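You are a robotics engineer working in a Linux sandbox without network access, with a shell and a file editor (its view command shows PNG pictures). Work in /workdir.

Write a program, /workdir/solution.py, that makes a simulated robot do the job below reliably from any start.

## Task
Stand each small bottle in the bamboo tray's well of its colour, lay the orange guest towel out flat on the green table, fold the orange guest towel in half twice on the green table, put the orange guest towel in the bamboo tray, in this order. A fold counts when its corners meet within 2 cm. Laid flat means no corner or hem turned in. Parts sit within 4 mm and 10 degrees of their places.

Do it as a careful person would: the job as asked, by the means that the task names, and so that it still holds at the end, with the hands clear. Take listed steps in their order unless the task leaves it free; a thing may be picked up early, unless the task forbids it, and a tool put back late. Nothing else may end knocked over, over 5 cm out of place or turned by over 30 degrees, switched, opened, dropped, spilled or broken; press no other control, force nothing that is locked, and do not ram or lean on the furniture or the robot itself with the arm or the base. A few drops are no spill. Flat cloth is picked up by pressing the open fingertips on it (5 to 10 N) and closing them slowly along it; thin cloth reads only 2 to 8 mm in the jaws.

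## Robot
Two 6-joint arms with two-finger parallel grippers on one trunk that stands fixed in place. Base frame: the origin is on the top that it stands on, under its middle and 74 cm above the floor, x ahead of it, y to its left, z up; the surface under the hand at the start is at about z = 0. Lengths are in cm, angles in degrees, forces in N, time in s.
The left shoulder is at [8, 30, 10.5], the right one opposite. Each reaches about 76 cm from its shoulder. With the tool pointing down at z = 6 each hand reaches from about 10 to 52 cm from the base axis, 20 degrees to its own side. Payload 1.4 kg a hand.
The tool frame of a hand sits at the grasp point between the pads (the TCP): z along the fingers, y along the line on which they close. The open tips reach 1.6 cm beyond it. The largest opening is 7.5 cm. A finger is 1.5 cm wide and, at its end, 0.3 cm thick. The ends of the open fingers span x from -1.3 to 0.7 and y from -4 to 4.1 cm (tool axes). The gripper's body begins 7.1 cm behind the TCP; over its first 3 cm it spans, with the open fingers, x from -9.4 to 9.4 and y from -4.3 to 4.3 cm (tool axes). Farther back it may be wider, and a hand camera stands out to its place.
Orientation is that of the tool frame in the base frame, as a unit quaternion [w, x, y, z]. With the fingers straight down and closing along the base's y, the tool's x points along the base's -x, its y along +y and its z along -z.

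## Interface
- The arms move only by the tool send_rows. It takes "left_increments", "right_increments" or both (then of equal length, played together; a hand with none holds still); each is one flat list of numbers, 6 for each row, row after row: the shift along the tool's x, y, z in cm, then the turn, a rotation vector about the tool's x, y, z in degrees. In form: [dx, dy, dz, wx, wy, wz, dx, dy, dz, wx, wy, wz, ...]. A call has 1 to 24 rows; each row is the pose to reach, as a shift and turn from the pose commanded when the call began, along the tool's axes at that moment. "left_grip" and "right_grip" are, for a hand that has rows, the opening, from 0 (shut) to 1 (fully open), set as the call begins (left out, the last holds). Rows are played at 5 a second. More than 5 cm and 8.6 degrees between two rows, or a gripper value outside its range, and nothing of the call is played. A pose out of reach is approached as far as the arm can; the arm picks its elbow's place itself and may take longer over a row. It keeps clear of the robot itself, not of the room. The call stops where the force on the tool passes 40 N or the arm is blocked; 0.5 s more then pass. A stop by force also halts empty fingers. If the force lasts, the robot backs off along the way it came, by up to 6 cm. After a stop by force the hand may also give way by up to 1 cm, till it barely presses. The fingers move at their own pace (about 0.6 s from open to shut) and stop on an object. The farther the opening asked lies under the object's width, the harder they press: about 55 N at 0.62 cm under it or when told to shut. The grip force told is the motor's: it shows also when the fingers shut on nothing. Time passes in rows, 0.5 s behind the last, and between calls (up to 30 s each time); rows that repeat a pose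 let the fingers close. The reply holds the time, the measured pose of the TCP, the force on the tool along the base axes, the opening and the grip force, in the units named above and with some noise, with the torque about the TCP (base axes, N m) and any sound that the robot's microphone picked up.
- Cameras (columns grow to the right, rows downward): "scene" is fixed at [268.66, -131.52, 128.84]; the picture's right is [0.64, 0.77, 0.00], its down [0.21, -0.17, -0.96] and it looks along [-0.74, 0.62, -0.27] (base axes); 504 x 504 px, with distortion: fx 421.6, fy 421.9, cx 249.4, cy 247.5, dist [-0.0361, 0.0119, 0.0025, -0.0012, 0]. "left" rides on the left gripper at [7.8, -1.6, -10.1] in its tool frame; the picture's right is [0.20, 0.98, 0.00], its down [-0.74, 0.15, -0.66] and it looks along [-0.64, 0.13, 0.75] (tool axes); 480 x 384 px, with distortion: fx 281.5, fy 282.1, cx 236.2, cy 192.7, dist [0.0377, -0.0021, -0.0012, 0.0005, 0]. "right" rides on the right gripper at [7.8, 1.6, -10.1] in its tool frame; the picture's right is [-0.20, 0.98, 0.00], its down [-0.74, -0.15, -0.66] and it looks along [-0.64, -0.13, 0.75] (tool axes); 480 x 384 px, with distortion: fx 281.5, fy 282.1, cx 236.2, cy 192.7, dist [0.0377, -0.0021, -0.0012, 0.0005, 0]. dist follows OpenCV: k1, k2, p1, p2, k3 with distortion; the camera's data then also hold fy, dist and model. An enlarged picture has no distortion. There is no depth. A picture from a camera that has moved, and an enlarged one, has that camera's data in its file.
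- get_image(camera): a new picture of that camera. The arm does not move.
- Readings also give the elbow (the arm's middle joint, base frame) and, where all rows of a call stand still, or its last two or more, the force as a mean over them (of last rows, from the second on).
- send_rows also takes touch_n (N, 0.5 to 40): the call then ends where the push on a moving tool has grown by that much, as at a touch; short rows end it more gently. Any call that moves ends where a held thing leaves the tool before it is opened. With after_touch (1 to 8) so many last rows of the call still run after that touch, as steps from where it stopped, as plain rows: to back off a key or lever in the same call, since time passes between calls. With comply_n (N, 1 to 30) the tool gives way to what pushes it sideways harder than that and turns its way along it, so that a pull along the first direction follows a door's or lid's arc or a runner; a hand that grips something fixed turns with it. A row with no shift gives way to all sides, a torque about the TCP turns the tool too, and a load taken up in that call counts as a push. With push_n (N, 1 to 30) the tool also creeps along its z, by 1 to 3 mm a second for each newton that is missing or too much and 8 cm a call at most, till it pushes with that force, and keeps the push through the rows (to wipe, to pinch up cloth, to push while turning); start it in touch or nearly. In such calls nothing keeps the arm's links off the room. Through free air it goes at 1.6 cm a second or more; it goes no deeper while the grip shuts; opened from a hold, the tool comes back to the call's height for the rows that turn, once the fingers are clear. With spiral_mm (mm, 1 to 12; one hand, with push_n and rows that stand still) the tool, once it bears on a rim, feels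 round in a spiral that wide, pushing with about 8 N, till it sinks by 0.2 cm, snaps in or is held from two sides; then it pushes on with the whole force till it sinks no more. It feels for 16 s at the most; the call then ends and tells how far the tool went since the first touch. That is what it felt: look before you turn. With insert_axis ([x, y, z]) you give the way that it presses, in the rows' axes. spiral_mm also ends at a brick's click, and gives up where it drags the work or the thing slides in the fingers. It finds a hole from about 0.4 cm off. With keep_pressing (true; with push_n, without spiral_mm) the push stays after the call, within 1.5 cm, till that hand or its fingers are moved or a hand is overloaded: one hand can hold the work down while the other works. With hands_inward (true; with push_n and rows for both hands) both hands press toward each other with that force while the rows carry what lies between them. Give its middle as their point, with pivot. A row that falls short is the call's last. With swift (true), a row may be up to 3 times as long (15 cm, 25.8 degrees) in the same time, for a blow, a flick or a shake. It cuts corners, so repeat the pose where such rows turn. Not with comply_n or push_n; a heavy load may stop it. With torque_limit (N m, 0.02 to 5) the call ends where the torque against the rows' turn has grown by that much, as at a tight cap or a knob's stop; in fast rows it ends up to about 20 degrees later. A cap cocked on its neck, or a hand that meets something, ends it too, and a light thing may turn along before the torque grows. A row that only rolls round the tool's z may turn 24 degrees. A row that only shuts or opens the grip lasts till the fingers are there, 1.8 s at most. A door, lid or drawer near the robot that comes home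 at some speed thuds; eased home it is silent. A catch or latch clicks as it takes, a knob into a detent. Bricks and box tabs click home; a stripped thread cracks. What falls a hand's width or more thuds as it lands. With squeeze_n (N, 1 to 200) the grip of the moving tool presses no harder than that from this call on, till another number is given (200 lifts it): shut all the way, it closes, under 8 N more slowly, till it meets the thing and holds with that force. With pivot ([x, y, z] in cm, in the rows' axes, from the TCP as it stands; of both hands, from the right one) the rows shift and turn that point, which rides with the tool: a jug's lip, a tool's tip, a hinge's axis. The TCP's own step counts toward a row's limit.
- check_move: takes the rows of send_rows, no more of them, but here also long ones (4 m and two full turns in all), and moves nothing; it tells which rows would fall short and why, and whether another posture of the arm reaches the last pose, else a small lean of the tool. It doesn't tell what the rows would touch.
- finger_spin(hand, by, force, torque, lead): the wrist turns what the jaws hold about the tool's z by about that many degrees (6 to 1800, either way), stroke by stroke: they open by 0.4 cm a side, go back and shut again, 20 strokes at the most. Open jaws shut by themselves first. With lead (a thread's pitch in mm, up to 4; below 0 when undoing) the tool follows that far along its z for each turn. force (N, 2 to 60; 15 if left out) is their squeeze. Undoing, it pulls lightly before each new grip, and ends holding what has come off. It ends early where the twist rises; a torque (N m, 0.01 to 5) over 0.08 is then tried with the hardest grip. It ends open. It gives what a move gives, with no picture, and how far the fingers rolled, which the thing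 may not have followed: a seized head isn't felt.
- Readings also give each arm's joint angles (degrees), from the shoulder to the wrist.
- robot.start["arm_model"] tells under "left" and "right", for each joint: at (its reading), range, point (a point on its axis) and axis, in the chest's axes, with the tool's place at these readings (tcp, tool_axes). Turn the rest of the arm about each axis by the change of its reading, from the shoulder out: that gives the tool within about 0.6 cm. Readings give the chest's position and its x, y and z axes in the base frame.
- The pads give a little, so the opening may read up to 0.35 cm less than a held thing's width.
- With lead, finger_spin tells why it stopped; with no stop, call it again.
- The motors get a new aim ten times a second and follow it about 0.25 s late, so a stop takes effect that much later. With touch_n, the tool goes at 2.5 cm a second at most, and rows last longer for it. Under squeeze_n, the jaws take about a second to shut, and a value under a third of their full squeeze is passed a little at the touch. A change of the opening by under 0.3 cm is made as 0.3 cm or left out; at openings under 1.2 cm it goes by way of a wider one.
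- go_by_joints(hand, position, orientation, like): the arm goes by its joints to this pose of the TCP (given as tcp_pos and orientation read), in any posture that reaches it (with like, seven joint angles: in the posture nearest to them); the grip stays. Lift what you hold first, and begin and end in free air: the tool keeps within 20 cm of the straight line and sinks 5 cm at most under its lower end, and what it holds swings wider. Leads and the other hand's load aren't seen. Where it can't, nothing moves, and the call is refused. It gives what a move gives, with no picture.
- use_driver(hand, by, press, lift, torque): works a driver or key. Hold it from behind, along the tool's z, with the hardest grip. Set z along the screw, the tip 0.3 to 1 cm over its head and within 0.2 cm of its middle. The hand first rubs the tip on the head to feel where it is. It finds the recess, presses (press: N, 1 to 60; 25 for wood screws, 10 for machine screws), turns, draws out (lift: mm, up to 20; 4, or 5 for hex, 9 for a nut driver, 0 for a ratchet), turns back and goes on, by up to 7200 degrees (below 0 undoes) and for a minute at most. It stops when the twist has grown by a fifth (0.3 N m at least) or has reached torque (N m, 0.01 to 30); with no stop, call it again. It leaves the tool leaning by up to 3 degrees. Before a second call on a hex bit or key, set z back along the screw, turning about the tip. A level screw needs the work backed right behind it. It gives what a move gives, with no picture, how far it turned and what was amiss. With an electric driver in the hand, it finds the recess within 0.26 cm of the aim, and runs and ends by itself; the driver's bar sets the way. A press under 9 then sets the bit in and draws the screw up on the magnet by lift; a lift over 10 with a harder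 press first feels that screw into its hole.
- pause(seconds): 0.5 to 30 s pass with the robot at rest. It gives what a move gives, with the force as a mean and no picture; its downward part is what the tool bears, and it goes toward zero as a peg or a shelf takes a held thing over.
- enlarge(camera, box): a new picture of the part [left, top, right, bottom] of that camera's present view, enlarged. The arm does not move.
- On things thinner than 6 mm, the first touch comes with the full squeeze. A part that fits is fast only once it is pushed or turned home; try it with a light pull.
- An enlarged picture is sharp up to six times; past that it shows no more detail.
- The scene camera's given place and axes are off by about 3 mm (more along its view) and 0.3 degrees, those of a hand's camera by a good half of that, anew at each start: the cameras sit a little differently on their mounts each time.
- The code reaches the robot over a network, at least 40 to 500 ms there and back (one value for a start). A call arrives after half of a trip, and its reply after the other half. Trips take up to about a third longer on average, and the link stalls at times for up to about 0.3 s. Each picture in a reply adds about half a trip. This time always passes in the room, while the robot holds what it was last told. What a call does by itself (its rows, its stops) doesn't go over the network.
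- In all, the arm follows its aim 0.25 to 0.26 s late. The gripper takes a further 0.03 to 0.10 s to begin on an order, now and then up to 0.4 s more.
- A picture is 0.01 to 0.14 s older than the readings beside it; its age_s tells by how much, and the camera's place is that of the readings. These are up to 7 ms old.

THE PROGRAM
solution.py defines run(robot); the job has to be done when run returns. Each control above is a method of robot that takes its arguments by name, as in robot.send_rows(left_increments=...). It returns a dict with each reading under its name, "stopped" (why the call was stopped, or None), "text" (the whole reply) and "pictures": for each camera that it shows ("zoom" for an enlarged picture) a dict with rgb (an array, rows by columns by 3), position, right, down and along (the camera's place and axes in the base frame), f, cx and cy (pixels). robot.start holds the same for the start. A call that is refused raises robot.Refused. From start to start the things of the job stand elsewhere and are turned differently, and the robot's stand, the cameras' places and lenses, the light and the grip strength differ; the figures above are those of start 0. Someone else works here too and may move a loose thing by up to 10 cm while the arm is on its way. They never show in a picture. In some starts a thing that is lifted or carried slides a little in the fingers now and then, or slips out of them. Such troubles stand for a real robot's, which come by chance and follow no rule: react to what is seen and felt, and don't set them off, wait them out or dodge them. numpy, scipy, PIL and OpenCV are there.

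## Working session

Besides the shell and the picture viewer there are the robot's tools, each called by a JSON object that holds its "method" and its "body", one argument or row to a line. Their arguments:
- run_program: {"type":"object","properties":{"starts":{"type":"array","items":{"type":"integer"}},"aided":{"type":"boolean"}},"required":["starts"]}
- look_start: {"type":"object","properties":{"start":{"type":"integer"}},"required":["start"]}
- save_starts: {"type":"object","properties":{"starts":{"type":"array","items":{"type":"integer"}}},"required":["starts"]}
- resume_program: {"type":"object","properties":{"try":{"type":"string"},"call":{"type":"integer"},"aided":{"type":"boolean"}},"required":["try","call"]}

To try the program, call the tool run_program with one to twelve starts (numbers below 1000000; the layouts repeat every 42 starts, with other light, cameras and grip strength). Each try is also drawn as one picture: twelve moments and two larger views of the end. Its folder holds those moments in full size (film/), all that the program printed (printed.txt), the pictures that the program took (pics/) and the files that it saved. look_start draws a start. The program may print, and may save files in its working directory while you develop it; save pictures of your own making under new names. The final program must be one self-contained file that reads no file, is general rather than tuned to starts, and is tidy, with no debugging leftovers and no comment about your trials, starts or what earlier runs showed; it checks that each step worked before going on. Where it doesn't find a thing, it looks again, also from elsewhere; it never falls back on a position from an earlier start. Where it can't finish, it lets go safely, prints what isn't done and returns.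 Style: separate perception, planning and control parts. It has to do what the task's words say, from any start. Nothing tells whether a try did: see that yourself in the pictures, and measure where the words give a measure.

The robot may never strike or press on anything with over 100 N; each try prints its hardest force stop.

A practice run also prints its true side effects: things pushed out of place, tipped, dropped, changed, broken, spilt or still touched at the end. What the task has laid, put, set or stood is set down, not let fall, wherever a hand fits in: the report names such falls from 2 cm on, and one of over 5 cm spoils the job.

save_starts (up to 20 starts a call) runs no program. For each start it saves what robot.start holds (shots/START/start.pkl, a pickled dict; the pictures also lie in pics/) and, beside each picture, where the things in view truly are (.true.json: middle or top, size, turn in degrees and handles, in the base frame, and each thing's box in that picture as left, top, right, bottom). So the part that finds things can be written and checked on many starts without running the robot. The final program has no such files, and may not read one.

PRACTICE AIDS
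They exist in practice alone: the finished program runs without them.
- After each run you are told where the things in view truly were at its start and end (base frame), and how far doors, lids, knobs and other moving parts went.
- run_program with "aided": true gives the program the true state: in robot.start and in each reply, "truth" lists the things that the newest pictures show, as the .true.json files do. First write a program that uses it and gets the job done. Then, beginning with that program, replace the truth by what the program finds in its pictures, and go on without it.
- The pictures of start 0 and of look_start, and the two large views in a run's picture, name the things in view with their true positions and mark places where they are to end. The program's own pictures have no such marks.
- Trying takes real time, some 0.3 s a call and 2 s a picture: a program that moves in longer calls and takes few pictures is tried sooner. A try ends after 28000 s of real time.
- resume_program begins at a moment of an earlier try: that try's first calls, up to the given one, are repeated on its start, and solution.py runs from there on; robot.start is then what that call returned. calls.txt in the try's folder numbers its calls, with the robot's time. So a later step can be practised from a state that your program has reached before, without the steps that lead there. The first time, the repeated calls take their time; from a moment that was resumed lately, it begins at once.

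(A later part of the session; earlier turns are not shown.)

{"method": "run_program", "body": {
  "starts": [47,48,51,52,54,55,57,60,61,63,70,74],
  "aided": true
}}

```text
start 47: the program ran to its end; ended at 883 s after 434 calls; force stops 0; side effects: none; picture: runs/055_start47/film.png
truly, at the start (base frame, cm): bamboo tray middle [31.9, 34.9, 1.3], turned 97.0 degrees; small hand cream bottle middle [34.5, -22.4, 4.3], turned 108.0 degrees; small bath foam bottle middle [45.2, -25.6, 4.3], turned 108.0 degrees; small shower gel bottle middle [40.4, -20.6, 4.3], turned 108.0 degrees; small sun lotion bottle middle [33.4, -29.3, 4.3], turned 108.0 degrees; small pillow mist bottle middle [39.3, -27.4, 4.3], turned 108.0 degrees; orange guest towel middle [40.5, 2.6, 2.0], its own corners [[37.7, -6.3, 0.3], [45.3, 5.7, 0.3], [49.2, 10.9, 2.8], [32.4, -5.0, 0.3]], 27% lying open; green table top [28.0, 5.0, 0.0], turned 90.0 degrees; bamboo tray top [34.6, 35.2, 0.6], turned 97.0 degrees; small grey tray middle [38.4, -24.5, 0.7], turned 108.0 degrees; sugar lumps carton middle [25.4, 43.9, -25.0], turned 90.0 degrees
truly, at the end (base frame, cm): bamboo tray middle [31.9, 34.9, 1.3], turned 97.0 degrees; small bath foam bottle middle [45.2, -25.6, 4.3], turned 108.0 degrees; small sun lotion bottle middle [33.4, -29.3, 4.3], turned 108.0 degrees; small pillow mist bottle middle [39.3, -27.4, 4.3], turned 108.0 degrees; orange guest towel middle [35.4, 36.0, 1.9], its own corners [[46.1, 29.9, 0.9], [45.5, 29.6, 1.4], [46.3, 29.9, 1.9], [46.3, 31.6, 2.7]], 25% lying open; green table top [28.0, 5.0, 0.0], turned 90.0 degrees; bamboo tray top [34.6, 35.2, 0.6], turned 97.0 degrees; small grey tray middle [38.4, -24.5, 0.7], turned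 108.0 degrees; sugar lumps carton middle [25.4, 43.9, -25.0], turned 90.0 degrees; butter shortbread carton middle [17.8, 43.9, -25.0], turned 90.0 degrees; rosehip tea tin middle [25.4, 36.0, -26.6], turned 90.0 degrees
site [35.  1.] 0
  c2+1 c3+1 w 0.33 0.4 span 31.7 n105 t199 S0>0 0.7
STOPPED 111 stopped in row 4 (left hand): the held thing left the tool; the commanded pose is now the 
 top 3.6/1 z0.3 w0.0 top 3.6/4 z0.2 w0.0 top 5.5/1 z0.5 w0.36 top 5.5/4 z0.3 w0.4
 n170 t347 S0>0 0.7
  c2+1 c1+0 w 0.26 0.26 span 25.4 n215 t448 S0>1 1.0 sz [43.6 27.5] rag 0.4
  fold 7 w 0.26 0.26  n252 t535 S1>2 0.52 sz [21.7 28. ] rag 0.8 at [38. -2.] -3 off (-0.2 -0.5) (0.5 -0.9) d 1.0
  half n254 R (-0.2 -0.5) L (0.5 -0.9) z 0.3 1.4 1.6 1.3
   stroke l 4 z 0.7 F [ 2. -1.  1.] [ 2. -1.  1.] moved [0. 0. 0.]  pat n263 R (-0.2 -0.5) L (0.5 -0.9) z 0.3 1.4 1.4 1.3
 n280 t587 S2>2 0.52 sz [21.5 28. ] rag 0.7 at [39. -2.] -4 off (-0.2 -0.5) (0.6 -0.9) d 1.0
 w 0.76
 n305 t640 S2>2 0.52 sz [21.8 28.3] rag 0.6 at [29. -0.] 28 off (-0.1 -0.6) (0.6 -0.9) d 1.0
  fold 0     (0.0 0.5) T (-0.0 1.2) B (0.8 0.9)   | (-0.5 0.5) T (-0.0 1.2) B (0.8 0.9)STOPPED 317 stopped in row 3 (left hand): the held thing left the tool; the commanded pose is now the 
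   | (-0.9 0.7) T (-0.5 2.2) B (0.0 1.6)   | (-1.2 0.7) T (-0.9 2.4) B (-0.8 1.9) w 0.4 0.56
  down n337 BR (11.0 -6.3) TR (-0.1 -0.6) TL (-0.1 3.1) BL (-0.7 3.2) z 0.3 0.9 4.7 4.2 top 4.7 d 3.9
 n352 t719 S2>3 0.28 sz [22.3 14.3] rag 0.6 at [33. -6.] 28 off (-0.2 -0.7) (0.4 -1.0) (-0.3 0.6) d 1.8
  packet n354 BR (10.6 -6.1) TR (-0.2 -0.7) TL (0.4 -1.0) BL (-0.3 0.6) z 0.3 0.8 1.4 2.1 top 3.9 d 1.8
   stroke r 2 z 2.5 F [1. 1. 0.] [2. 1. 1.] moved [ 0.6 -1.  -0.6]   n364 BR (10.5 -6.2) TR (-0.1 -0.6) TL (0.4 -0.9) BL (0.2 0.7) z 0.3 0.8 1.4 2.1 top 3.9 d 1.6
   stroke r 2 z 2.5 F [0. 0. 1.] [1. 1. 2.] moved [ 0.5 -1.  -0.6]   n374 BR (10.5 -6.2) TR (-0.1 -0.6) TL (0.4 -0.9) BL (0.2 0.7) z 0.3 0.8 1.4 2.1 top 3.9 d 1.6
 n382 t778 S3>3 0.28 sz [22.2 14.7] rag 0.5 at [33. -6.] 28 off (-0.1 -0.6) (0.4 -0.9) (0.2 0.7) d 1.6
w 1.09  n422 t863 S3>4 0.25 sz [22.6 14.7] rag 1.1 at [35. 36.] 5 off (-0.6 -0.2) (0.1 0.1) (0.3 1.8) d 2.2
  tray n424 BR (10.2 -7.0) TR (-0.6 -0.2) TL (0.1 0.1) BL (0.3 1.8) z 0.9 1.4 1.9 2.7 top 4.3 d 2.2
   stroke l 2 z 3.1 F [ 1. -0.  1.] [-1.  0.  0.] moved [ 0.1 -1.  -0.4]   n434 BR (10.1 -7.3) TR (-0.6 -0.2) TL (0.2 -0.0) BL (0.3 1.7) z 0.9 1.4 1.9 2.7 top 4.3 d 2.2
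DONE

start 48: the program ran to its end; ended at 723 s after 386 calls; force stops 0; side effects: none; picture: runs/055_start48/film.png
truly, at the start (base frame, cm): bamboo tray middle [36.8, 32.6, 1.3], turned 80.0 degrees; small hand cream bottle middle [38.3, -31.6, 4.3], turned 111.0 degrees; small bath foam bottle middle [49.3, -34.0, 4.3], turned 111.0 degrees; small shower gel bottle middle [44.1, -29.4, 4.3], turned 111.0 degrees; small sun lotion bottle middle [37.7, -38.5, 4.3], turned 111.0 degrees; small pillow mist bottle middle [43.5, -36.3, 4.3], turned 111.0 degrees; orange guest towel middle [40.5, -7.4, 2.0], its own corners [[37.7, -16.3, 0.3], [45.3, -4.3, 0.3], [49.2, 0.9, 2.8], [32.4, -15.0, 0.3]], 27% lying open; green table top [28.0, -5.0, 0.0], turned 90.0 degrees; bamboo tray top [39.5, 32.1, 0.6], turned 80.0 degrees; small grey tray middle [42.3, -33.4, 0.7], turned 111.0 degrees; sugar lumps carton middle [25.4, 33.9, -25.0], turned 90.0 degrees; butter shortbread carton middle [17.8, 33.9, -25.0], turned 90.0 degrees
truly, at the end (base frame, cm): bamboo tray middle [36.8, 32.6, 1.3], turned 80.0 degrees; small hand cream bottle middle [38.3, -31.6, 4.3], turned 111.0 degrees; small bath foam bottle middle [49.3, -34.0, 4.3], turned 111.0 degrees; small shower gel bottle middle [44.1, -29.4, 4.3], turned 111.0 degrees; small sun lotion bottle middle [37.7, -38.5, 4.3], turned 111.0 degrees; small pillow mist bottle middle [43.5, -36.3, 4.3], turned 111.0 degrees; orange guest towel middle [39.9, 32.4, 1.8], its own corners [[48.0, 23.5, 0.9], [47.8, 22.5, 1.4], [47.3, 22.2, 1.9], [47.1, 23.6, 2.7]], 26% lying open; green table top [28.0, -5.0, 0.0], turned 90.0 degrees; bamboo tray top [39.5, 32.1, 0.6], turned 80.0 degrees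; small grey tray middle [42.3, -33.4, 0.7], turned 111.0 degrees; sugar lumps carton middle [25.4, 33.9, -25.0], turned 90.0 degrees; butter shortbread carton middle [17.8, 33.9, -25.0], turned 90.0 degrees
site [34.5  0. ] 0
  c2+1 c3+1 w 0.31 0.39 span 31.4 n88 t159 S0>0 0.81
 top 3.6/1 z0.5 w0.0 top 3.6/4 z0.9 w0.39 top 5.5/1 z0.4 w0.39 top 5.5/4 z0.4 w0.45
 n150 t284 S0>0 0.77
  c2+2 c1+2 w 0.22 0.28 span 24.0 n190 t364 S0>1 0.99 sz [43.1 27.5] rag 0.6
  fold 4 w 0.25 0.25  n218 t428 S1>2 0.52 sz [21.2 28.3] rag 0.9 at [40. -4.] 5 off (0.3 -1.0) (0.8 -1.3) d 1.5
  half n220 R (0.3 -1.0) L (0.8 -1.3) z 0.3 1.1 1.5 1.1
   stroke l 4 z 0.6 F [ 2. -1.  2.] [ 2. -1.  2.] moved [0. 0. 0.]  pat n229 R (0.3 -1.0) L (0.8 -1.3) z 0.3 1.0 1.5 1.1
 n238 t468 S2>2 0.52 sz [21.3 28.2] rag 0.7 at [40. -4.] 5 off (0.3 -1.0) (0.8 -1.3) d 1.5
STOPPED 246 stopped in row 3 (left hand): the held thing left the tool; the commanded pose is now the 
 w 0.45
 n263 t513 S2>2 0.52 sz [21.5 28.1] rag 0.9 at [34. -3.] 27 off (0.2 -1.1) (0.8 -1.2) d 1.5
  fold 0     (0.0 0.4) T (0.1 1.1) B (1.3 0.8)   | (-0.5 0.4) T (0.1 1.2) B (1.1 0.8)   | (-1.0 0.4) T (-0.5 2.2) B (0.0 1.6)   | (-1.5 0.5) T (-1.1 2.2) B (-1.0 1.6) w 0.42 0.53
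  down n293 BR (11.2 -5.8) TR (0.2 -1.2) TL (-0.6 2.8) BL (-1.3 2.7) z 0.3 0.8 4.6 3.9 top 5.7 d 4.2
 n307 t581 S2>3 0.28 sz [21.8 14.4] rag 0.3 at [37. -9.] 29 off (0.3 -1.2) (-0.2 -1.7) (-1.1 -0.4) d 1.7
  packet n309 BR (11.0 -5.6) TR (0.3 -1.2) TL (-0.2 -1.7) BL (-1.1 -0.4) z 0.3 0.7 1.4 2.1 top 3.0 d 1.7
   stroke r 4 z 1.6 F [2. 1. 1.] [1. 3. 5.] moved [ 0.2 -0.5 -0.5]   n319 BR (10.9 -5.9) TR (0.2 -1.3) TL (-0.2 -1.7) BL (-1.1 -0.4) z 0.3 0.7 1.4 2.1 top 3.1 d 1.7
   stroke r 4 z 1.6 F [2. 1. 1.] [2. 3. 4.] moved [ 0.2 -0.5 -0.5]   n329 BR (10.8 -6.6) TR (0.2 -1.1) TL (-0.3 -1.7) BL (-1.2 -0.3) z 0.3 0.7 1.4 2.1 top 3.1 d 1.7
 n337 t635 S3>3 0.28 sz [21.9 14.5] rag 0.4 at [37. -9.] 26 off (0.2 -1.1) (-0.2 -1.7) (-1.2 -0.3) d 1.7
w 0.81  n374 t704 S3>4 0.26 sz [22.1 14.2] rag 1.2 at [39. 32.] -19 off (0.1 -1.0) (-0.2 -1.5) (-0.9 -0.2) d 1.5
  tray n376 BR (11.0 -5.3) TR (0.1 -1.0) TL (-0.2 -1.5) BL (-0.9 -0.2) z 0.9 1.4 2.0 2.7 top 4.4 d 1.5
   stroke l 4 z 2.3 F [0. 0. 1.] [3. 1. 4.] moved [-0.1 -0.3 -0.4]   n386 BR (10.9 -5.7) TR (0.1 -1.0) TL (-0.2 -1.5) BL (-0.9 -0.2) z 0.9 1.4 1.9 2.7 top 4.2 d 1.5
DONE

start 51: the program ran to its end; ended at 824 s after 409 calls; force stops 0; side effects: none; picture: runs/055_start51/film.png
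truly, at the start (base frame, cm): bamboo tray middle [31.1, 35.1, 1.3], turned 87.0 degrees; small hand cream bottle middle [34.0, -29.3, 4.3], turned 82.0 degrees; small bath foam bottle middle [42.3, -36.8, 4.3], turned 82.0 degrees; small shower gel bottle middle [40.1, -30.2, 4.3], turned 82.0 degrees; small pillow mist bottle middle [36.1, -35.9, 4.3], turned 82.0 degrees; orange guest towel middle [40.5, -7.4, 2.0], its own corners [[37.7, -16.3, 0.3], [45.3, -4.3, 0.3], [49.2, 0.9, 2.8], [32.4, -15.0, 0.3]], 27% lying open; green table top [28.0, -5.0, 0.0], turned 90.0 degrees; bamboo tray top [33.8, 35.0, 0.6], turned 87.0 degrees; small grey tray middle [36.6, -32.8, 0.7], turned 82.0 degrees; sugar lumps carton middle [25.4, 33.9, -25.0], turned 90.0 degrees; butter shortbread carton middle [17.8, 33.9, -25.0], turned 90.0 degrees
truly, at the end (base frame, cm): bamboo tray middle [31.1, 35.1, 1.3], turned 87.0 degrees; small hand cream bottle middle [34.0, -29.3, 4.3], turned 82.0 degrees; small bath foam bottle middle [42.3, -36.8, 4.3], turned 82.0 degrees; small shower gel bottle middle [40.1, -30.2, 4.3], turned 82.0 degrees; small sun lotion bottle middle [30.0, -35.0, 4.3], turned 82.0 degrees; small pillow mist bottle middle [36.1, -35.9, 4.3], turned 82.0 degrees; orange guest towel middle [35.0, 35.4, 1.8], its own corners [[44.5, 27.9, 0.9], [44.1, 27.4, 1.4], [44.6, 27.1, 1.9], [45.3, 30.2, 2.7]], 27% lying open; green table top [28.0, -5.0, 0.0], turned 90.0 degrees; bamboo tray top [33.8, 35.0, 0.6], turned 87.0 degrees; small grey tray middle [36.6, -32.8, 0.7], turned 82.0 degrees; sugar lumps carton middle [25.4, 33.9, -25.0], turned 90.0 degrees; butter shortbread carton middle [17.8, 33.9, -25.0], turned 90.0 degrees
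site [34.5  0. ] 0
  c2+1 c3+1 w 0.32 0.41 span 31.6 n99 t194 S0>0 0.83
 top 3.6/1 z0.4 w0.46 top 3.6/4 z0.3 w0.41 top 5.5/1 z0.7 w0.75STOPPED 145 stopped in row 2 (left hand): the held thing left the tool; the commanded pose is now the 
 top 5.5/4 z0.7 w0.84
 n161 t328 S0>0 0.78
  c2+1 c1+2 w 0.32 0.35 span 24.1 n201 t415 S0>1 1.0 sz [43.6 27.5] rag 0.4
  fold 6 w 0.23 0.26  n234 t496 S1>2 0.52 sz [21.5 27.8] rag 0.5 at [39. -4.] 2 off (0.1 -0.8) (0.5 -1.6) d 1.7
  half n236 R (0.1 -0.8) L (0.5 -1.6) z 0.3 1.0 1.3 1.0
   stroke l 4 z 0.6 F [ 2. -1.  1.] [ 2. -1.  1.] moved [0. 0. 0.]  pat n245 R (0.1 -0.8) L (0.5 -1.6) z 0.3 1.0 1.3 1.0
 n256 t535 S2>2 0.52 sz [21.4 28.3] rag 0.6 at [39. -4.] 2 off (0.1 -0.8) (0.5 -1.6) d 1.7
 w 0.81
 n281 t587 S2>2 0.52 sz [21.4 28.2] rag 0.3 at [31. -2.] 28 off (-0.0 -0.9) (0.2 -1.3) d 1.3
  fold 0     (0.0 0.4) T (0.0 1.2) B (1.3 1.0)   | (-0.3 0.3) T (0.3 1.2) B (1.1 0.9)   | (-0.9 0.4) T (-0.0 2.1) B (0.1 1.1)   | (-1.4 0.5) T (-1.0 2.6) B (-0.9 1.9) w 0.43 0.61
  down n311 BR (10.8 -6.4) TR (-0.2 -0.9) TL (-0.7 3.2) BL (-0.8 3.2) z 0.3 1.1 5.0 4.2 top 5.0 d 4.2
 n331 t675 S2>3 0.28 sz [22.1 14.6] rag 0.5 at [35. -8.] 27 off (-0.0 -0.9) (0.3 -1.5) (-0.5 0.7) d 2.4
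  packet n333 BR (10.5 -6.0) TR (-0.0 -0.9) TL (0.3 -1.5) BL (-0.5 0.7) z 0.3 0.8 1.2 2.1 top 3.7 d 2.4
   stroke r 7 z 0.9 F [2. 1. 2.] [2. 3. 8.] moved [ 0.2 -0.3 -0.1]   n343 BR (10.5 -6.4) TR (-0.1 -0.9) TL (0.1 -1.5) BL (-0.2 0.7) z 0.3 0.8 1.2 2.1 top 3.8 d 2.2
   stroke r 7 z 0.9 F [2. 1. 3.] [2. 4. 8.] moved [ 0.2 -0.3 -0.1]   n353 BR (10.4 -6.8) TR (-0.1 -0.9) TL (0.1 -1.5) BL (-0.1 0.6) z 0.3 0.8 1.2 2.1 top 3.8 d 2.2
 n361 t732 S3>3 0.28 sz [22.2 14.8] rag 0.4 at [35. -8.] 25 off (-0.1 -0.9) (0.2 -1.5) (-0.2 0.6) d 2.2
w 0.93  n397 t805 S3>4 0.27 sz [22.8 14.8] rag 0.9 at [35. 35.] -2 off (-0.3 -0.4) (0.2 -0.7) (0.7 2.4) d 3.2
  tray n399 BR (10.1 -6.9) TR (-0.3 -0.4) TL (0.2 -0.7) BL (0.7 2.4) z 0.9 1.4 1.9 2.6 top 4.3 d 3.2
   stroke l 7 z 1.6 F [ 1. -0.  3.] [2. 2. 9.] moved [ 0.  -0.2 -0.1]   n409 BR (10.0 -7.2) TR (-0.4 -0.5) TL (0.1 -0.8) BL (0.7 2.3) z 0.9 1.4 1.9 2.7 top 4.3 d 3.2
DONE

start 52: the program ran to its end; ended at 726 s after 407 calls; force stops 0; side effects: none; picture: runs/055_start52/film.png
truly, at the start (base frame, cm): bamboo tray middle [35.6, 24.4, 1.3], turned 83.0 degrees; small hand cream bottle middle [40.5, -29.8, 4.3], turned 98.0 degrees; small bath foam bottle middle [50.6, -34.6, 4.3], turned 98.0 degrees; small shower gel bottle middle [46.6, -28.9, 4.3], turned 98.0 degrees; small sun lotion bottle middle [38.3, -36.4, 4.3], turned 98.0 degrees; small pillow mist bottle middle [44.4, -35.5, 4.3], turned 98.0 degrees; orange guest towel middle [40.5, -7.4, 2.0], its own corners [[37.7, -16.3, 0.3], [45.3, -4.3, 0.3], [49.2, 0.9, 2.8], [32.4, -15.0, 0.3]], 27% lying open; green table top [28.0, -5.0, 0.0], turned 90.0 degrees; bamboo tray top [38.3, 24.0, 0.6], turned 83.0 degrees; small grey tray middle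 [44.0, -32.4, 0.7], turned 98.0 degrees
truly, at the end (base frame, cm): bamboo tray middle [35.6, 24.4, 1.3], turned 83.0 degrees; small hand cream bottle middle [40.5, -29.8, 4.3], turned 98.0 degrees; small bath foam bottle middle [50.6, -34.6, 4.3], turned 98.0 degrees; small shower gel bottle middle [46.6, -28.9, 4.3], turned 98.0 degrees; small sun lotion bottle middle [38.3, -36.4, 4.3], turned 98.0 degrees; small pillow mist bottle middle [44.4, -35.5, 4.3], turned 98.0 degrees; orange guest towel middle [39.5, 24.9, 1.8], its own corners [[48.5, 17.0, 0.9], [48.8, 16.9, 1.5], [48.7, 16.4, 2.0], [48.5, 18.2, 2.8]], 25% lying open; green table top [28.0, -5.0, 0.0], turned 90.0 degrees; bamboo tray top [38.3, 24.0, 0.6], turned 83.0 degrees; small grey tray middle [44.0, -32.4, 0.7], turned 98.0 degrees
site [37.5 -5.5] 0
  c2+1 c3+1 w 0.33 0.44 span 31.5 n106 t178 S0>0 0.89
STOPPED 112 stopped in row 4 (right hand): the held thing left the tool; the commanded pose is now the
 top 3.6/1 z0.3 w0.0 top 3.6/4 z0.3 w0.0 top 5.5/1 z0.2 w0.63 top 5.5/4 z0.6 w0.44
 n171 t311 S0>0 0.86
  c2+1 c1+1 w 0.22 0.26 span 25.5 n211 t397 S0>1 1.0 sz [43.4 27.3] rag 0.7
  fold 11 w 0.26 0.26  n239 t457 S1>2 0.51 sz [21.4 27.5] rag 0.8 at [35. -7.] -2 off (0.5 0.1) (0.6 -0.5) d 0.8
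  half n241 R (0.5 0.1) L (0.6 -0.5) z 0.3 0.9 1.7 1.2
   stroke l 4 z 0.6 F [ 3. -2.  1.] [ 3. -2.  1.] moved [0. 0. 0.]  pat n250 R (0.5 0.1) L (0.6 -0.5) z 0.3 0.9 1.5 1.0
 n259 t494 S2>2 0.51 sz [21.6 27.9] rag 0.5 at [36. -7.] -2 off (0.5 0.1) (0.6 -0.5) d 0.8
STOPPED 267 stopped in row 3 (left hand): the held thing left the tool; the commanded pose is now the 
 w 0.44
 n284 t538 S2>2 0.51 sz [21.7 27.3] rag 0.6 at [30. -8.] 23 off (0.5 -0.0) (0.6 -0.5) d 0.7
  fold 0     (0.0 0.4) T (0.7 1.3) B (1.1 0.8)   | (-0.4 0.4) T (0.7 1.3) B (0.9 0.8)   | (-0.9 0.5) T (-1.2 2.4) B (-0.3 1.7)   | (-1.7 0.6) T (-1.5 2.6) B (-1.4 2.0) w 0.48 0.52
  down n315 BR (10.7 -7.1) TR (0.5 0.1) TL (0.1 4.1) BL (-1.0 3.9) z 0.3 1.0 4.7 3.9 top 5.1 d 4.1
 n329 t600 S2>3 0.27 sz [21.5 14.5] rag 0.5 at [ 33. -15.] 26 off (0.5 0.1) (0.6 -1.0) (-0.1 1.1) d 2.2
  packet n331 BR (10.4 -6.3) TR (0.5 0.1) TL (0.6 -1.0) BL (-0.1 1.1) z 0.3 0.8 1.3 2.1 top 3.2 d 2.2
   stroke r 2 z 2.4 F [0. 0. 1.] [1. 0. 0.] moved [ 0.6 -1.  -0.4]   n341 BR (10.4 -6.5) TR (0.5 0.1) TL (0.5 -0.9) BL (-0.2 1.1) z 0.3 0.8 1.3 2.1 top 3.2 d 2.2
   stroke r 2 z 2.4 F [ 0. -0.  1.] [0. 0. 1.] moved [ 0.5 -1.1 -0.6]   n351 BR (10.4 -6.7) TR (0.5 0.1) TL (0.5 -0.9) BL (-0.1 1.1) z 0.3 0.9 1.3 2.1 top 3.2 d 2.1
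 n359 t648 S3>3 0.27 sz [21.9 13.9] rag 0.6 at [ 33. -15.] 24 off (0.5 0.1) (0.6 -0.9) (-0.2 1.1) d 2.1
w 1.0  n395 t709 S3>4 0.25 sz [21.7 14.6] rag 0.9 at [39. 25.] -9 off (0.3 -0.1) (0.3 -0.6) (-0.2 1.2) d 1.8
  tray n397 BR (10.6 -6.7) TR (0.3 -0.1) TL (0.3 -0.6) BL (-0.2 1.2) z 0.9 1.5 2.0 2.8 top 4.5 d 1.8
   stroke l 2 z 3.1 F [ 0. -0.  1.] [-0. -1.  1.] moved [-0.1 -1.  -0.5]   n407 BR (10.6 -6.7) TR (0.3 -0.1) TL (0.3 -0.6) BL (-0.2 1.2) z 0.9 1.5 2.0 2.8 top 4.5 d 1.8
DONE

start 54: the program ran to its end; ended at 1053 s after 584 calls; force stops 0; side effects: none; picture: runs/055_start54/film.png
truly, at the start (base frame, cm): bamboo tray middle [30.0, 35.8, 1.3], turned 85.0 degrees; small hand cream bottle middle [38.5, -31.7, 4.3], turned 82.0 degrees; small bath foam bottle middle [46.8, -39.1, 4.3], turned 82.0 degrees; small shower gel bottle middle [44.7, -32.6, 4.3], turned 82.0 degrees; small sun lotion bottle middle [34.6, -37.3, 4.3], turned 82.0 degrees; small pillow mist bottle middle [40.7, -38.2, 4.3], turned 82.0 degrees; orange guest towel middle [40.5, -7.4, 2.0], its own corners [[37.7, -16.3, 0.3], [45.3, -4.3, 0.3], [49.2, 0.9, 2.8], [32.4, -15.0, 0.3]], 27% lying open; bamboo tray top [32.7, 35.5, 0.6], turned 85.0 degrees; small grey tray middle [41.1, -35.2, 0.7], turned 82.0 degrees; sugar lumps carton middle [25.4, 33.9, -25.0], turned 90.0 degrees
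truly, at the end (base frame, cm): bamboo tray middle [30.0, 35.8, 1.3], turned 85.0 degrees; small hand cream bottle middle [38.5, -31.7, 4.3], turned 82.0 degrees; small bath foam bottle middle [46.8, -39.1, 4.3], turned 82.0 degrees; small shower gel bottle middle [44.7, -32.6, 4.3], turned 82.0 degrees; small sun lotion bottle middle [34.6, -37.3, 4.3], turned 82.0 degrees; small pillow mist bottle middle [40.7, -38.2, 4.3], turned 82.0 degrees; orange guest towel middle [33.5, 35.9, 1.8], its own corners [[43.8, 28.7, 1.0], [43.0, 28.3, 1.6], [42.8, 28.6, 2.2], [43.8, 30.9, 3.0]], 27% lying open; green table top [28.0, -5.0, 0.0], turned 90.0 degrees; bamboo tray top [32.7, 35.5, 0.6], turned 85.0 degrees; small grey tray middle [41.1, -35.2, 0.7], turned 82.0 degrees; sugar lumps carton middle [25.4, 33.9, -25.0], turned 90.0 degrees; butter shortbread carton middle [17.8, 33.9, -25.0], turned 90.0 degrees
3.6/1 z0.6 w0.41STOPPED 120 stopped in row 4 (left hand): the held thing left the tool; the commanded pose is now the 
 top 3.6/4 z0.6 w0.0 top 5.5/1 z0.7 w0.0 top 5.5/4 z0.6 w0.46
 n164 t285 S0>0 0.74
  c2+5 c1+0 w 0.3 0.24 span 19.7 n209 t378 S0>0 0.59
  c3+1 c0+2 w 0.41 0.3 span 22.2 n244 t454 S0>0 0.65
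  c2+4 c1+2 w 0.32 0.3 span 21.8 n279 t528 S0>0 0.71
  c3+1 c0+1 w 0.27 0.24 span 27.1 n323 t611 S0>0 0.82
  c2+1 c1+2 w 0.24 0.3 span 26.9 n367 t698 S0>1 1.0 sz [44.  27.8] rag 0.7
  fold 8 w 0.24 0.24  n395 t758 S1>2 0.52 sz [21.7 28.3] rag 0.6 at [38. -3.] -5 off (-0.8 -0.9) (-0.2 -1.5) d 1.5
  half n397 R (-0.8 -0.9) L (-0.2 -1.5) z 0.5 1.4 1.9 0.8
   stroke l 4 z 0.7 F [ 2. -1.  1.] [ 2. -1.  1.] moved [0. 0. 0.]  pat n406 R (-0.8 -0.9) L (0.0 -1.4) z 0.5 1.4 1.5 0.8
 n417 t791 S2>2 0.52 sz [21.5 28.3] rag 0.5 at [38. -3.] -5 off (-0.8 -0.9) (0.0 -1.4) d 1.4
STOPPED 425 stopped in row 3 (left hand): the held thing left the tool; the commanded pose is now the 
 w 0.41
 n442 t837 S2>2 0.52 sz [21.7 28.3] rag 0.8 at [31. -3.] 26 off (-0.9 -0.8) (-0.7 -0.9) d 1.2
  fold 0     (0.0 0.5) T (0.3 1.1) B (1.3 0.5)   | (-0.4 0.5) T (0.3 1.2) B (1.1 0.5)STOPPED 454 stopped in row 3 (left hand): the held thing left the tool; the commanded pose is now the 
   | (-0.7 0.8) T (0.2 1.4) B (0.3 0.7)   | (-1.2 0.9) T (-0.9 2.1) B (-0.9 0.8) w 0.41 0.43
  down n472 BR (11.4 -6.7) TR (-0.9 -0.7) TL (-1.1 3.4) BL (-0.9 3.1) z 0.4 1.2 4.0 2.9 top 4.0 d 4.0
 n496 t912 S2>3 0.27 sz [22.3 14.1] rag 1.2 at [35. -9.] 27 off (-0.7 -0.8) (-1.3 -1.4) (-0.1 1.3) d 2.9
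  packet n498 BR (11.0 -6.2) TR (-0.7 -0.8) TL (-1.3 -1.4) BL (-0.1 1.3) z 0.4 1.0 1.3 2.3 top 3.7 d 2.9
   stroke r 4 z 1.6 F [2. 1. 1.] [2. 3. 5.] moved [ 0.2 -0.5 -0.2]   n508 BR (10.8 -6.8) TR (-0.8 -0.6) TL (-1.3 -1.3) BL (-0.1 1.3) z 0.4 1.0 1.3 2.3 top 3.7 d 2.9
   stroke r 4 z 1.7 F [1. 1. 1.] [1. 2. 4.] moved [ 0.2 -0.5 -0.3]   n518 BR (10.6 -7.4) TR (-0.8 -0.6) TL (-1.4 -1.3) BL (-0.2 1.3) z 0.4 1.0 1.3 2.3 top 3.8 d 2.9
 n535 t971 S3>3 0.27 sz [22.6 14.4] rag 0.9 at [ 35. -10.] 24 off (-0.7 -0.7) (-1.4 -1.3) (-0.3 1.3) d 2.9
w 1.08  n572 t1038 S3>4 0.27 sz [22.4 14.6] rag 1.1 at [33. 36.] 0 off (-0.8 -0.4) (-0.9 -0.1) (-0.1 2.2) d 2.7
  tray n574 BR (10.5 -7.0) TR (-0.8 -0.4) TL (-0.9 -0.1) BL (-0.1 2.2) z 1.0 1.6 2.2 3.0 top 4.3 d 2.7
   stroke l 4 z 2.2 F [ 0. -0.  1.] [1. 2. 5.] moved [ 0.  -0.4 -0.4]   n584 BR (10.4 -7.3) TR (-0.8 -0.4) TL (-1.0 -0.1) BL (0.0 2.2) z 1.0 1.6 2.2 3.0 top 4.3 d 2.7
DONE

start 55: the program ran to its end; ended at 1236 s after 635 calls; force stops 0; side effects: none; picture: runs/055_start55/film.png
truly, at the start (base frame, cm): bamboo tray middle [38.1, 24.5, 1.3], turned 72.0 degrees; small hand cream bottle middle [39.1, -36.8, 4.3], turned 109.0 degrees; small bath foam bottle middle [50.0, -39.6, 4.3], turned 109.0 degrees; small shower gel bottle middle [45.0, -34.7, 4.3], turned 109.0 degrees; small sun lotion bottle middle [38.3, -43.7, 4.3], turned 109.0 degrees; small pillow mist bottle middle [44.1, -41.6, 4.3], turned 109.0 degrees; orange guest towel middle [40.5, -7.4, 2.0], its own corners [[37.7, -16.3, 0.3], [45.3, -4.3, 0.3], [49.2, 0.9, 2.8], [32.4, -15.0, 0.3]], 27% lying open; green table top [28.0, -5.0, 0.0], turned 90.0 degrees; bamboo tray top [40.7, 23.7, 0.6], turned 72.0 degrees;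 small grey tray middle [43.1, -38.7, 0.7], turned 109.0 degrees
truly, at the end (base frame, cm): bamboo tray middle [38.1, 24.5, 1.3], turned 72.0 degrees; small hand cream bottle middle [39.1, -36.8, 4.3], turned 109.0 degrees; small bath foam bottle middle [50.0, -39.6, 4.3], turned 109.0 degrees; small shower gel bottle middle [45.0, -34.7, 4.3], turned 109.0 degrees; small sun lotion bottle middle [38.3, -43.7, 4.3], turned 109.0 degrees; small pillow mist bottle middle [44.1, -41.6, 4.3], turned 109.0 degrees; orange guest towel middle [41.1, 23.0, 1.5], its own corners [[46.5, 7.7, 1.4], [46.7, 7.7, 0.3], [54.5, 32.4, 2.1], [55.1, 31.0, 4.2]], 49% lying open; green table top [28.0, -5.0, 0.0], turned 90.0 degrees; bamboo tray top [40.7, 23.7, 0.6], turned 72.0 degrees; small grey tray middle [43.1, -38.7, 0.7], turned 109.0 degrees
 [38.  -7.5] 0
  c2+6 c3+7 w 0.45 0.29 span 31.1 n108 t205 S0>0 0.57
  c2+9 c1+0 w 0.29 0.25 span 11.8 n142 t281 S0>0 0.6
  c3+1 c0+2 w 0.22 0.31 span 24.4 n182 t366 S0>0 0.91 sz [42.1 27.5] rag 4.7
 top 3.6/1 z0.1 w0.34 top 3.6/4 z0.4 w0.0 top 5.5/1 z0.4 w0.0 top 5.5/4 z0.2 w0.45
 n247 t503 S0>0 0.87
  c2+1 c1+2 w 0.24 0.28 span 25.4 n289 t588 S0>0 0.91 sz [40.  27.4] rag 1.0
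  c3+0 c0+1 w 0.28 0.22 SB the towel has slipped from the fingers n327 t664 S0>0 0.81
  c3+1 c0+1 w 0.34 0.29 span 25.3 n369 t754 S0>1 1.0 sz [43.4 27.7] rag 0.5
  fold 9 w 0.28 0.22  n400 t818 S1>2 0.52 sz [21.7 28.7] rag 1.0 at [39. -7.] 3 off (-0.4 -1.5) (0.6 -3.0) d 3.1
  half n402 R (-0.4 -1.5) L (0.6 -3.0) z 0.3 0.4 2.4 0.4
   stroke l 4 z 0.6 F [ 2. -1.  1.] [ 2. -1.  1.] moved [0. 0. 0.]  pat n411 R (-0.4 -1.5) L (1.2 -2.6) z 0.3 0.4 1.8 0.4
 n419 t851 S2>2 0.52 sz [21.5 28.1] rag 1.5 at [39. -7.] 3 off (-0.4 -1.5) (1.2 -2.6) d 2.8
 w 0.8
 n444 t897 S2>2 0.52 sz [21.4 28.6] rag 0.7 at [34. -7.] 25 off (-0.4 -1.5) (0.5 -2.3) d 2.4
  fold 0     (0.0 0.2) T (-1.1 0.9) B (1.2 0.4)   | (-0.6 0.2) T (-1.0 0.8) B (0.9 0.5)   | (-1.2 0.3) T (-1.0 0.9) B (-0.2 1.1)   | (-1.5 0.3) T (-1.4 1.6) B (-1.2 1.7) w 0.34 0.57
SB the pinch did not take the towel  down n468 R (-0.4 -1.5) L (1.3 -0.1) z 0.3 0.5 3.6 3.6
 n486 t966 S2>2 0.52 sz [21.8 27.9] rag 0.8 at [34. -7.] 25 off (-0.4 -1.5) (-1.0 27.3) (-0.2 25.5) d 28.8
  fold 0     (0.0 0.3) T (-0.4 1.5) B (1.3 0.6)   | (-0.7 0.3) T (-0.6 1.5) B (0.7 0.6)   | (-1.2 0.3) T (-1.2 2.0) B (-0.5 1.3)   | (-2.0 0.5) T (-1.7 2.3) B (-1.7 1.7) w 0.45 0.31
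SB the pinch did not take the towel  down n510 R (-0.4 -1.6) L (1.1 -0.2) z 0.3 0.5 4.0 3.5
 n530 t1036 S2>2 0.51 sz [21.3 27.8] rag 0.9 at [34. -6.] 23 off (-0.3 -1.6) (-1.0 27.1) (-0.3 25.4) d 28.7
  packet n532 R (-0.3 -1.6) L (0.7 -1.7) z 0.3 0.5 2.0 0.6
   stroke r 7 z 0.3 F [1. 1. 2.] [-2.  2.  7.] moved [ 0.1 -0.4 -0. ]   n542 R (-0.4 -1.6) L (0.7 -1.7) z 0.3 0.6 2.0 0.5
   stroke r 7 z 0.3 F [1. 1. 2.] [-0.  3.  7.] moved [ 0.1 -0.4  0. ]   n552 R (-0.5 -1.4) L (0.7 -1.7) z 0.3 0.6 2.0 0.5
 n576 t1123 S3>0 0.52 sz [21.4 28. ] rag 0.6 at [34. -7.] 21 off (-0.8 27.4) (-0.4 -1.4) (-0.1 25.7) d 28.8
w 0.45  n623 t1216 S3>0 0.49 sz [22.8 27.4] rag 1.2 at [41. 23.] -22 off (-0.3 -0.1) (-1.8 26.5) (-0.7 25.6) d 26.7
  tray n625 R (-0.3 -0.1) L (1.0 -1.0) z 0.3 1.0 4.2 2.1
   stroke l 7 z 1.1 F [ 1. -1.  2.] [3. 1. 8.] moved [-0.2 -0.3 -0.1]   n635 R (-0.2 -0.1) L (1.1 -1.1) z 0.3 1.4 4.2 2.1
DONE

start 57: the program ran to its end; ended at 721 s after 412 calls; force stops 0; side effects: none; picture: runs/055_start57/film.png
truly, at the start (base frame, cm): bamboo tray middle [34.7, 34.2, 1.3], turned 73.0 degrees; small bath foam bottle middle [48.4, -45.1, 4.3], turned 66.0 degrees; small pillow mist bottle middle [42.8, -42.5, 4.3], turned 66.0 degrees; orange guest towel middle [40.5, -7.4, 2.0], its own corners [[37.7, -16.3, 0.3], [45.3, -4.3, 0.3], [49.2, 0.9, 2.8], [32.4, -15.0, 0.3]], 27% lying open; green table top [28.0, -5.0, 0.0], turned 90.0 degrees; bamboo tray top [37.3, 33.4, 0.6], turned 73.0 degrees; small grey tray middle [44.1, -39.7, 0.7], turned 66.0 degrees; sugar lumps carton middle [25.4, 33.9, -25.0], turned 90.0 degrees; butter shortbread carton middle [17.8, 33.9, -25.0], turned 90.0 degrees
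truly, at the end (base frame, cm): bamboo tray middle [34.7, 34.2, 1.3], turned 73.0 degrees; small hand cream bottle middle [42.6, -35.6, 4.3], turned 66.0 degrees; small bath foam bottle middle [48.4, -45.1, 4.3], turned 66.0 degrees; small shower gel bottle middle [48.2, -38.2, 4.3], turned 66.0 degrees; small sun lotion bottle middle [37.2, -39.9, 4.3], turned 66.0 degrees; small pillow mist bottle middle [42.8, -42.5, 4.3], turned 66.0 degrees; orange guest towel middle [37.8, 33.5, 1.8], its own corners [[43.9, 23.3, 0.9], [43.4, 22.9, 1.4], [43.9, 22.8, 2.2], [44.8, 24.1, 2.9]], 27% lying open; green table top [28.0, -5.0, 0.0], turned 90.0 degrees; bamboo tray top [37.3, 33.4, 0.6], turned 73.0 degrees; small grey tray middle [44.1, -39.7, 0.7], turned 66.0 degrees; sugar lumps carton middle [25.4, 33.9, -25.0], turned 90.0 degrees; butter shortbread carton middle [17.8, 33.9, -25.0], turned 90.0 degrees
site [34.5  0. ] 0
  c2+1 c3+1 w 0.35 0.42 span 31.6 n103 t175 S0>0 0.8
 top 3.6/1 z0.5 w0.35 top 3.6/4 z0.4 w0.38 top 5.5/1 z0.5 w0.0 top 5.5/4 z0.4 w0.53
 n168 t294 S0>0 0.77
  c2+1 c1+2 w 0.24 0.24 span 24.1 n205 t368 S0>1 1.0 sz [43.8 27.9] rag 0.4
  fold 6 w 0.21 0.28  n236 t434 S1>2 0.52 sz [21.7 28.3] rag 0.9 at [41. -2.] 3 off (0.1 -1.2) (0.5 -1.4) d 1.5
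  half n238 R (0.1 -1.2) L (0.5 -1.4) z 0.3 0.7 1.3 1.2
   stroke l 4 z 0.7 F [ 2. -1.  1.] [ 2. -1.  1.] moved [0. 0. 0.]  pat n247 R (0.1 -1.2) L (0.7 -1.5) z 0.3 0.7 1.2 1.1
 n258 t469 S2>2 0.52 sz [21.7 28.8] rag 0.9 at [41. -2.] 3 off (0.1 -1.2) (0.7 -1.5) d 1.7
 w 0.7
 n286 t517 S2>2 0.52 sz [21.7 28.4] rag 0.6 at [33. -0.] 29 off (-0.0 -1.3) (0.5 -1.3) d 1.4
  fold 0     (0.0 0.5) T (-0.5 0.8) B (0.8 0.8)   | (-0.5 0.5) T (-0.6 0.7) B (0.7 0.6)   | (-0.9 0.6) T (-0.7 0.7) B (-0.1 0.7)   | (-1.4 0.7) T (-1.5 1.2) B (-1.3 1.2) w 0.42 0.45
  down n318 BR (10.5 -6.5) TR (-0.1 -1.1) TL (0.4 3.0) BL (-0.3 3.1) z 0.3 0.9 3.2 3.3 top 4.3 d 4.2
 n333 t584 S2>3 0.28 sz [22.3 14.7] rag 0.7 at [37. -6.] 29 off (0.1 -1.1) (0.4 -0.9) (0.3 0.7) d 1.8
  packet n335 BR (10.2 -6.3) TR (0.1 -1.1) TL (0.4 -0.9) BL (0.3 0.7) z 0.3 0.8 1.6 2.1 top 3.8 d 1.8
   stroke r 2 z 2.6 F [2. 1. 1.] [2. 1. 0.] moved [ 0.6 -1.1 -0.6]   n345 BR (10.3 -6.3) TR (-0.0 -1.1) TL (0.3 -1.0) BL (0.5 0.7) z 0.3 0.8 1.6 2.3 top 3.8 d 1.8
   stroke r 2 z 2.7 F [2. 1. 0.] [ 2.  2. -0.] moved [ 0.5 -1.  -0.7]   n355 BR (10.3 -6.3) TR (-0.0 -1.1) TL (0.3 -1.0) BL (0.5 0.7) z 0.3 0.8 1.6 2.3 top 3.8 d 1.8
 n363 t636 S3>3 0.28 sz [22.6 14.6] rag 0.7 at [37. -6.] 29 off (-0.0 -1.1) (0.3 -1.0) (0.5 0.7) d 1.8
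w 0.88  n400 t704 S3>4 0.26 sz [22.3 14.5] rag 0.8 at [37. 34.] -24 off (-0.2 -0.6) (0.2 -0.5) (0.5 1.1) d 1.8
  tray n402 BR (10.4 -6.4) TR (-0.2 -0.6) TL (0.2 -0.5) BL (0.5 1.1) z 0.9 1.4 2.2 2.9 top 4.4 d 1.8
   stroke l 2 z 3.1 F [ 0. -0.  1.] [ 2. -0.  0.] moved [-0.4 -0.8 -0.6]   n412 BR (10.2 -7.0) TR (-0.3 -0.6) TL (0.2 -0.5) BL (0.5 1.1) z 0.9 1.4 2.2 2.9 top 4.2 d 1.8
DONE

start 60: the program ran to its end; ended at 642 s after 372 calls; force stops 0; side effects: none; picture: runs/055_start60/film.png
truly, at the start (base frame, cm): bamboo tray middle [35.7, 32.1, 1.3], turned 103.0 degrees; small hand cream bottle middle [38.5, -33.3, 4.3], turned 115.0 degrees; small bath foam bottle middle [49.6, -34.9, 4.3], turned 115.0 degrees; small shower gel bottle middle [44.1, -30.6, 4.3], turned 115.0 degrees; small sun lotion bottle middle [38.3, -40.2, 4.3], turned 115.0 degrees; small pillow mist bottle middle [43.9, -37.6, 4.3], turned 115.0 degrees; orange guest towel middle [40.5, -7.4, 2.0], its own corners [[37.7, -16.3, 0.3], [45.3, -4.3, 0.3], [49.2, 0.9, 2.8], [32.4, -15.0, 0.3]], 27% lying open; green table top [28.0, -5.0, 0.0], turned 90.0 degrees; bamboo tray top [38.3, 32.7, 0.6], turned 103.0 degrees; small grey tray middle [42.6, -34.7, 0.7], turned 115.0 degrees; sugar lumps carton middle [25.4, 33.9, -25.0], turned 90.0 degrees; butter shortbread carton middle [17.8, 33.9, -25.0], turned 90.0 degrees
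truly, at the end (base frame, cm): bamboo tray middle [35.7, 32.1, 1.3], turned 103.0 degrees; small hand cream bottle middle [38.5, -33.3, 4.3], turned 115.0 degrees; small bath foam bottle middle [49.6, -34.9, 4.3], turned 115.0 degrees; small shower gel bottle middle [44.1, -30.6, 4.3], turned 115.0 degrees; small sun lotion bottle middle [38.3, -40.2, 4.3], turned 115.0 degrees; small pillow mist bottle middle [43.9, -37.6, 4.3], turned 115.0 degrees; orange guest towel middle [38.8, 33.5, 1.8], its own corners [[49.2, 27.0, 0.9], [48.4, 26.7, 1.4], [49.2, 26.5, 1.9], [49.6, 28.8, 2.5]], 26% lying open; green table top [28.0, -5.0, 0.0], turned 90.0 degrees; small grey tray middle [42.6, -34.7, 0.7], turned 115.0 degrees; sugar lumps carton middle [25.4, 33.9, -25.0], turned 90.0 degrees; butter shortbread carton middle [17.8, 33.9, -25.0], turned 90.0 degrees
site [34.5  0. ] 0
  c2+1 c3+6 w 0.25 0.27 span 30.5 n122 t201 S0>0 0.67
  c2+2 c1+1 w 0.25 0.29 span 26.0 n166 t289 S0>1 1.0 sz [43.6 27.6] rag 0.5
  fold 7 w 0.23 0.25  n196 t357 S1>2 0.51 sz [21.5 28.1] rag 0.6 at [38. -5.] -2 off (0.0 -0.9) (0.1 -0.9) d 0.9
  half n198 R (0.0 -0.9) L (0.1 -0.9) z 0.3 1.0 1.4 1.1
   stroke l 4 z 0.6 F [ 2. -1.  1.] [ 2. -1.  1.] moved [0. 0. 0.]  pat n207 R (0.0 -0.9) L (0.2 -0.9) z 0.3 1.0 1.4 1.1
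 n215 t387 S2>2 0.51 sz [21.4 28.6] rag 0.4 at [38. -5.] -1 off (0.0 -0.9) (0.2 -0.9) d 0.9
 w 0.43
 n240 t433 S2>2 0.51 sz [21.4 28.3] rag 0.5 at [30. -3.] 27 off (-0.3 -1.0) (0.2 -0.9) d 1.0
  fold 0     (0.0 0.4) T (-0.1 1.3) B (0.9 1.1)   | (-0.3 0.4) T (0.1 1.4) B (1.0 1.1)   | (-0.7 0.5) T (-0.1 2.1) B (0.1 1.4)   | (-1.3 0.6) T (-1.2 2.5) B (-1.0 1.8) w 0.47 0.52
  down n270 BR (11.2 -6.9) TR (-0.4 -0.7) TL (-0.1 3.6) BL (-0.3 3.6) z 0.3 1.1 4.7 3.9 top 4.7 d 4.3
 n285 t502 S2>3 0.28 sz [22.6 14.7] rag 0.7 at [34. -9.] 27 off (-0.3 -0.6) (0.5 -1.0) (0.5 1.3) d 2.4
  packet n287 BR (10.6 -6.5) TR (-0.3 -0.6) TL (0.5 -1.0) BL (0.5 1.3) z 0.3 0.7 1.1 2.1 top 3.8 d 2.4
   stroke r 4 z 1.6 F [1. 0. 1.] [1. 2. 4.] moved [ 0.3 -0.6 -0.5]   n297 BR (10.4 -7.1) TR (-0.4 -0.7) TL (0.3 -1.1) BL (0.5 1.3) z 0.3 0.7 1.1 2.1 top 3.8 d 2.4
   stroke r 4 z 1.6 F [1. 1. 1.] [0. 2. 5.] moved [ 0.3 -0.6 -0.5]   n307 BR (10.1 -7.7) TR (-0.4 -0.7) TL (0.3 -1.1) BL (0.6 1.4) z 0.3 0.7 1.1 2.0 top 3.8 d 2.5
 n318 t556 S3>3 0.28 sz [22.7 14.7] rag 0.8 at [34. -9.] 24 off (-0.3 -0.7) (0.4 -1.1) (0.5 1.4) d 2.5
w 0.86  n360 t625 S3>4 0.26 sz [22.4 14.5] rag 0.9 at [38. 34.] 4 off (-0.8 -0.2) (-0.1 -0.5) (0.4 1.9) d 2.4
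  tray n362 BR (10.5 -6.7) TR (-0.8 -0.2) TL (-0.1 -0.5) BL (0.4 1.9) z 0.9 1.4 1.9 2.5 top 4.4 d 2.4
   stroke l 4 z 2.3 F [-0. -0.  1.] [-0.  2.  3.] moved [ 0.  -0.7 -0.6]   n372 BR (10.3 -7.2) TR (-0.8 -0.2) TL (-0.0 -0.5) BL (0.5 1.8) z 0.9 1.4 1.9 2.5 top 4.4 d 2.4
DONE

start 61: the program ran to its end; ended at 817 s after 400 calls; force stops 0; side effects: none; picture: runs/055_start61/film.png
truly, at the start (base frame, cm): bamboo tray middle [30.2, 31.1, 1.3], turned 96.0 degrees; small hand cream bottle middle [41.3, -37.7, 4.3], turned 85.0 degrees; small bath foam bottle middle [50.0, -44.7, 4.3], turned 85.0 degrees; small shower gel bottle middle [47.4, -38.3, 4.3], turned 85.0 degrees; small sun lotion bottle middle [37.6, -43.6, 4.3], turned 85.0 degrees; small pillow mist bottle middle [43.8, -44.2, 4.3], turned 85.0 degrees; orange guest towel middle [40.5, -7.4, 2.0], its own corners [[37.7, -16.3, 0.3], [45.3, -4.3, 0.3], [49.2, 0.9, 2.8], [32.4, -15.0, 0.3]], 27% lying open; green table top [28.0, -5.0, 0.0], turned 90.0 degrees; bamboo tray top [32.8, 31.3, 0.6], turned 96.0 degrees; small grey tray middle [44.1, -41.1, 0.7], turned 85.0 degrees
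truly, at the end (base frame, cm): bamboo tray middle [30.2, 31.1, 1.3], turned 96.0 degrees; small hand cream bottle middle [41.3, -37.7, 4.3], turned 85.0 degrees; small bath foam bottle middle [50.0, -44.7, 4.3], turned 85.0 degrees; small shower gel bottle middle [47.4, -38.3, 4.3], turned 85.0 degrees; small sun lotion bottle middle [37.6, -43.6, 4.3], turned 85.0 degrees; small pillow mist bottle middle [43.8, -44.2, 4.3], turned 85.0 degrees; orange guest towel middle [34.2, 32.0, 1.8], its own corners [[45.2, 26.3, 0.9], [44.9, 25.7, 1.5], [44.9, 26.3, 2.1], [44.9, 28.0, 2.9]], 26% lying open; green table top [28.0, -5.0, 0.0], turned 90.0 degrees; bamboo tray top [32.8, 31.3, 0.6], turned 96.0 degrees; small grey tray middle [44.1, -41.1, 0.7], turned 85.0 degrees
site [34.5  0. ] 0
  c2+1 c3+1 w 0.33 0.46 span 31.7 n96 t188 S0>0 0.85
STOPPED 102 stopped in row 4 (left hand): the held thing left the tool; the commanded pose is now the 
 top 3.6/1 z0.4 w0.0 top 3.6/4 z0.4 w0.0 top 5.5/1 z0.5 w0.56 top 5.5/4 z0.4 w0.43
 n161 t328 S0>0 0.79
  c2+1 c1+2 w 0.26 0.26 span 24.2 n201 t420 S0>1 0.99 sz [43.1 27.5] rag 0.6
  fold 6 w 0.26 0.23  n232 t495 S1>2 0.52 sz [21.2 28.1] rag 0.8 at [37. -4.] -4 off (-0.3 -0.5) (0.4 -1.0) d 1.0
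  half n234 R (-0.3 -0.5) L (0.4 -1.0) z 0.3 0.8 1.7 1.5
   stroke l 4 z 0.7 F [ 2. -1.  1.] [ 2. -1.  1.] moved [0. 0. 0.]  pat n243 R (-0.3 -0.5) L (0.5 -1.0) z 0.3 0.8 1.6 1.4
 n251 t532 S2>2 0.52 sz [21.3 28.2] rag 1.0 at [37. -4.] -5 off (-0.3 -0.5) (0.5 -1.0) d 1.1
 w 0.66
 n276 t586 S2>2 0.52 sz [21.2 28.1] rag 0.6 at [31. -4.] 26 off (-0.2 -0.7) (0.4 -0.8) d 0.9
  fold 0     (0.0 0.5) T (-0.2 1.7) B (0.9 1.1)   | (-0.4 0.5) T (-0.2 1.8) B (0.9 1.2)STOPPED 288 stopped in row 3 (left hand): the held thing left the tool; the commanded pose is now the 
   | (-0.8 0.7) T (-1.2 2.4) B (-0.6 2.2)   | (-1.2 0.8) T (-1.0 2.5) B (-0.9 2.3) w 0.43 0.46
  down n307 BR (11.4 -6.4) TR (-0.3 -0.5) TL (-0.6 3.4) BL (-1.5 3.4) z 0.3 1.4 4.8 4.3 top 4.8 d 4.1
 n322 t663 S2>3 0.27 sz [21.9 14.1] rag 0.3 at [ 34. -10.] 28 off (-0.1 -0.7) (0.1 -1.1) (-0.3 0.6) d 1.8
  packet n324 BR (10.8 -6.5) TR (-0.1 -0.7) TL (0.1 -1.1) BL (-0.3 0.6) z 0.3 0.9 1.4 2.1 top 3.7 d 1.8
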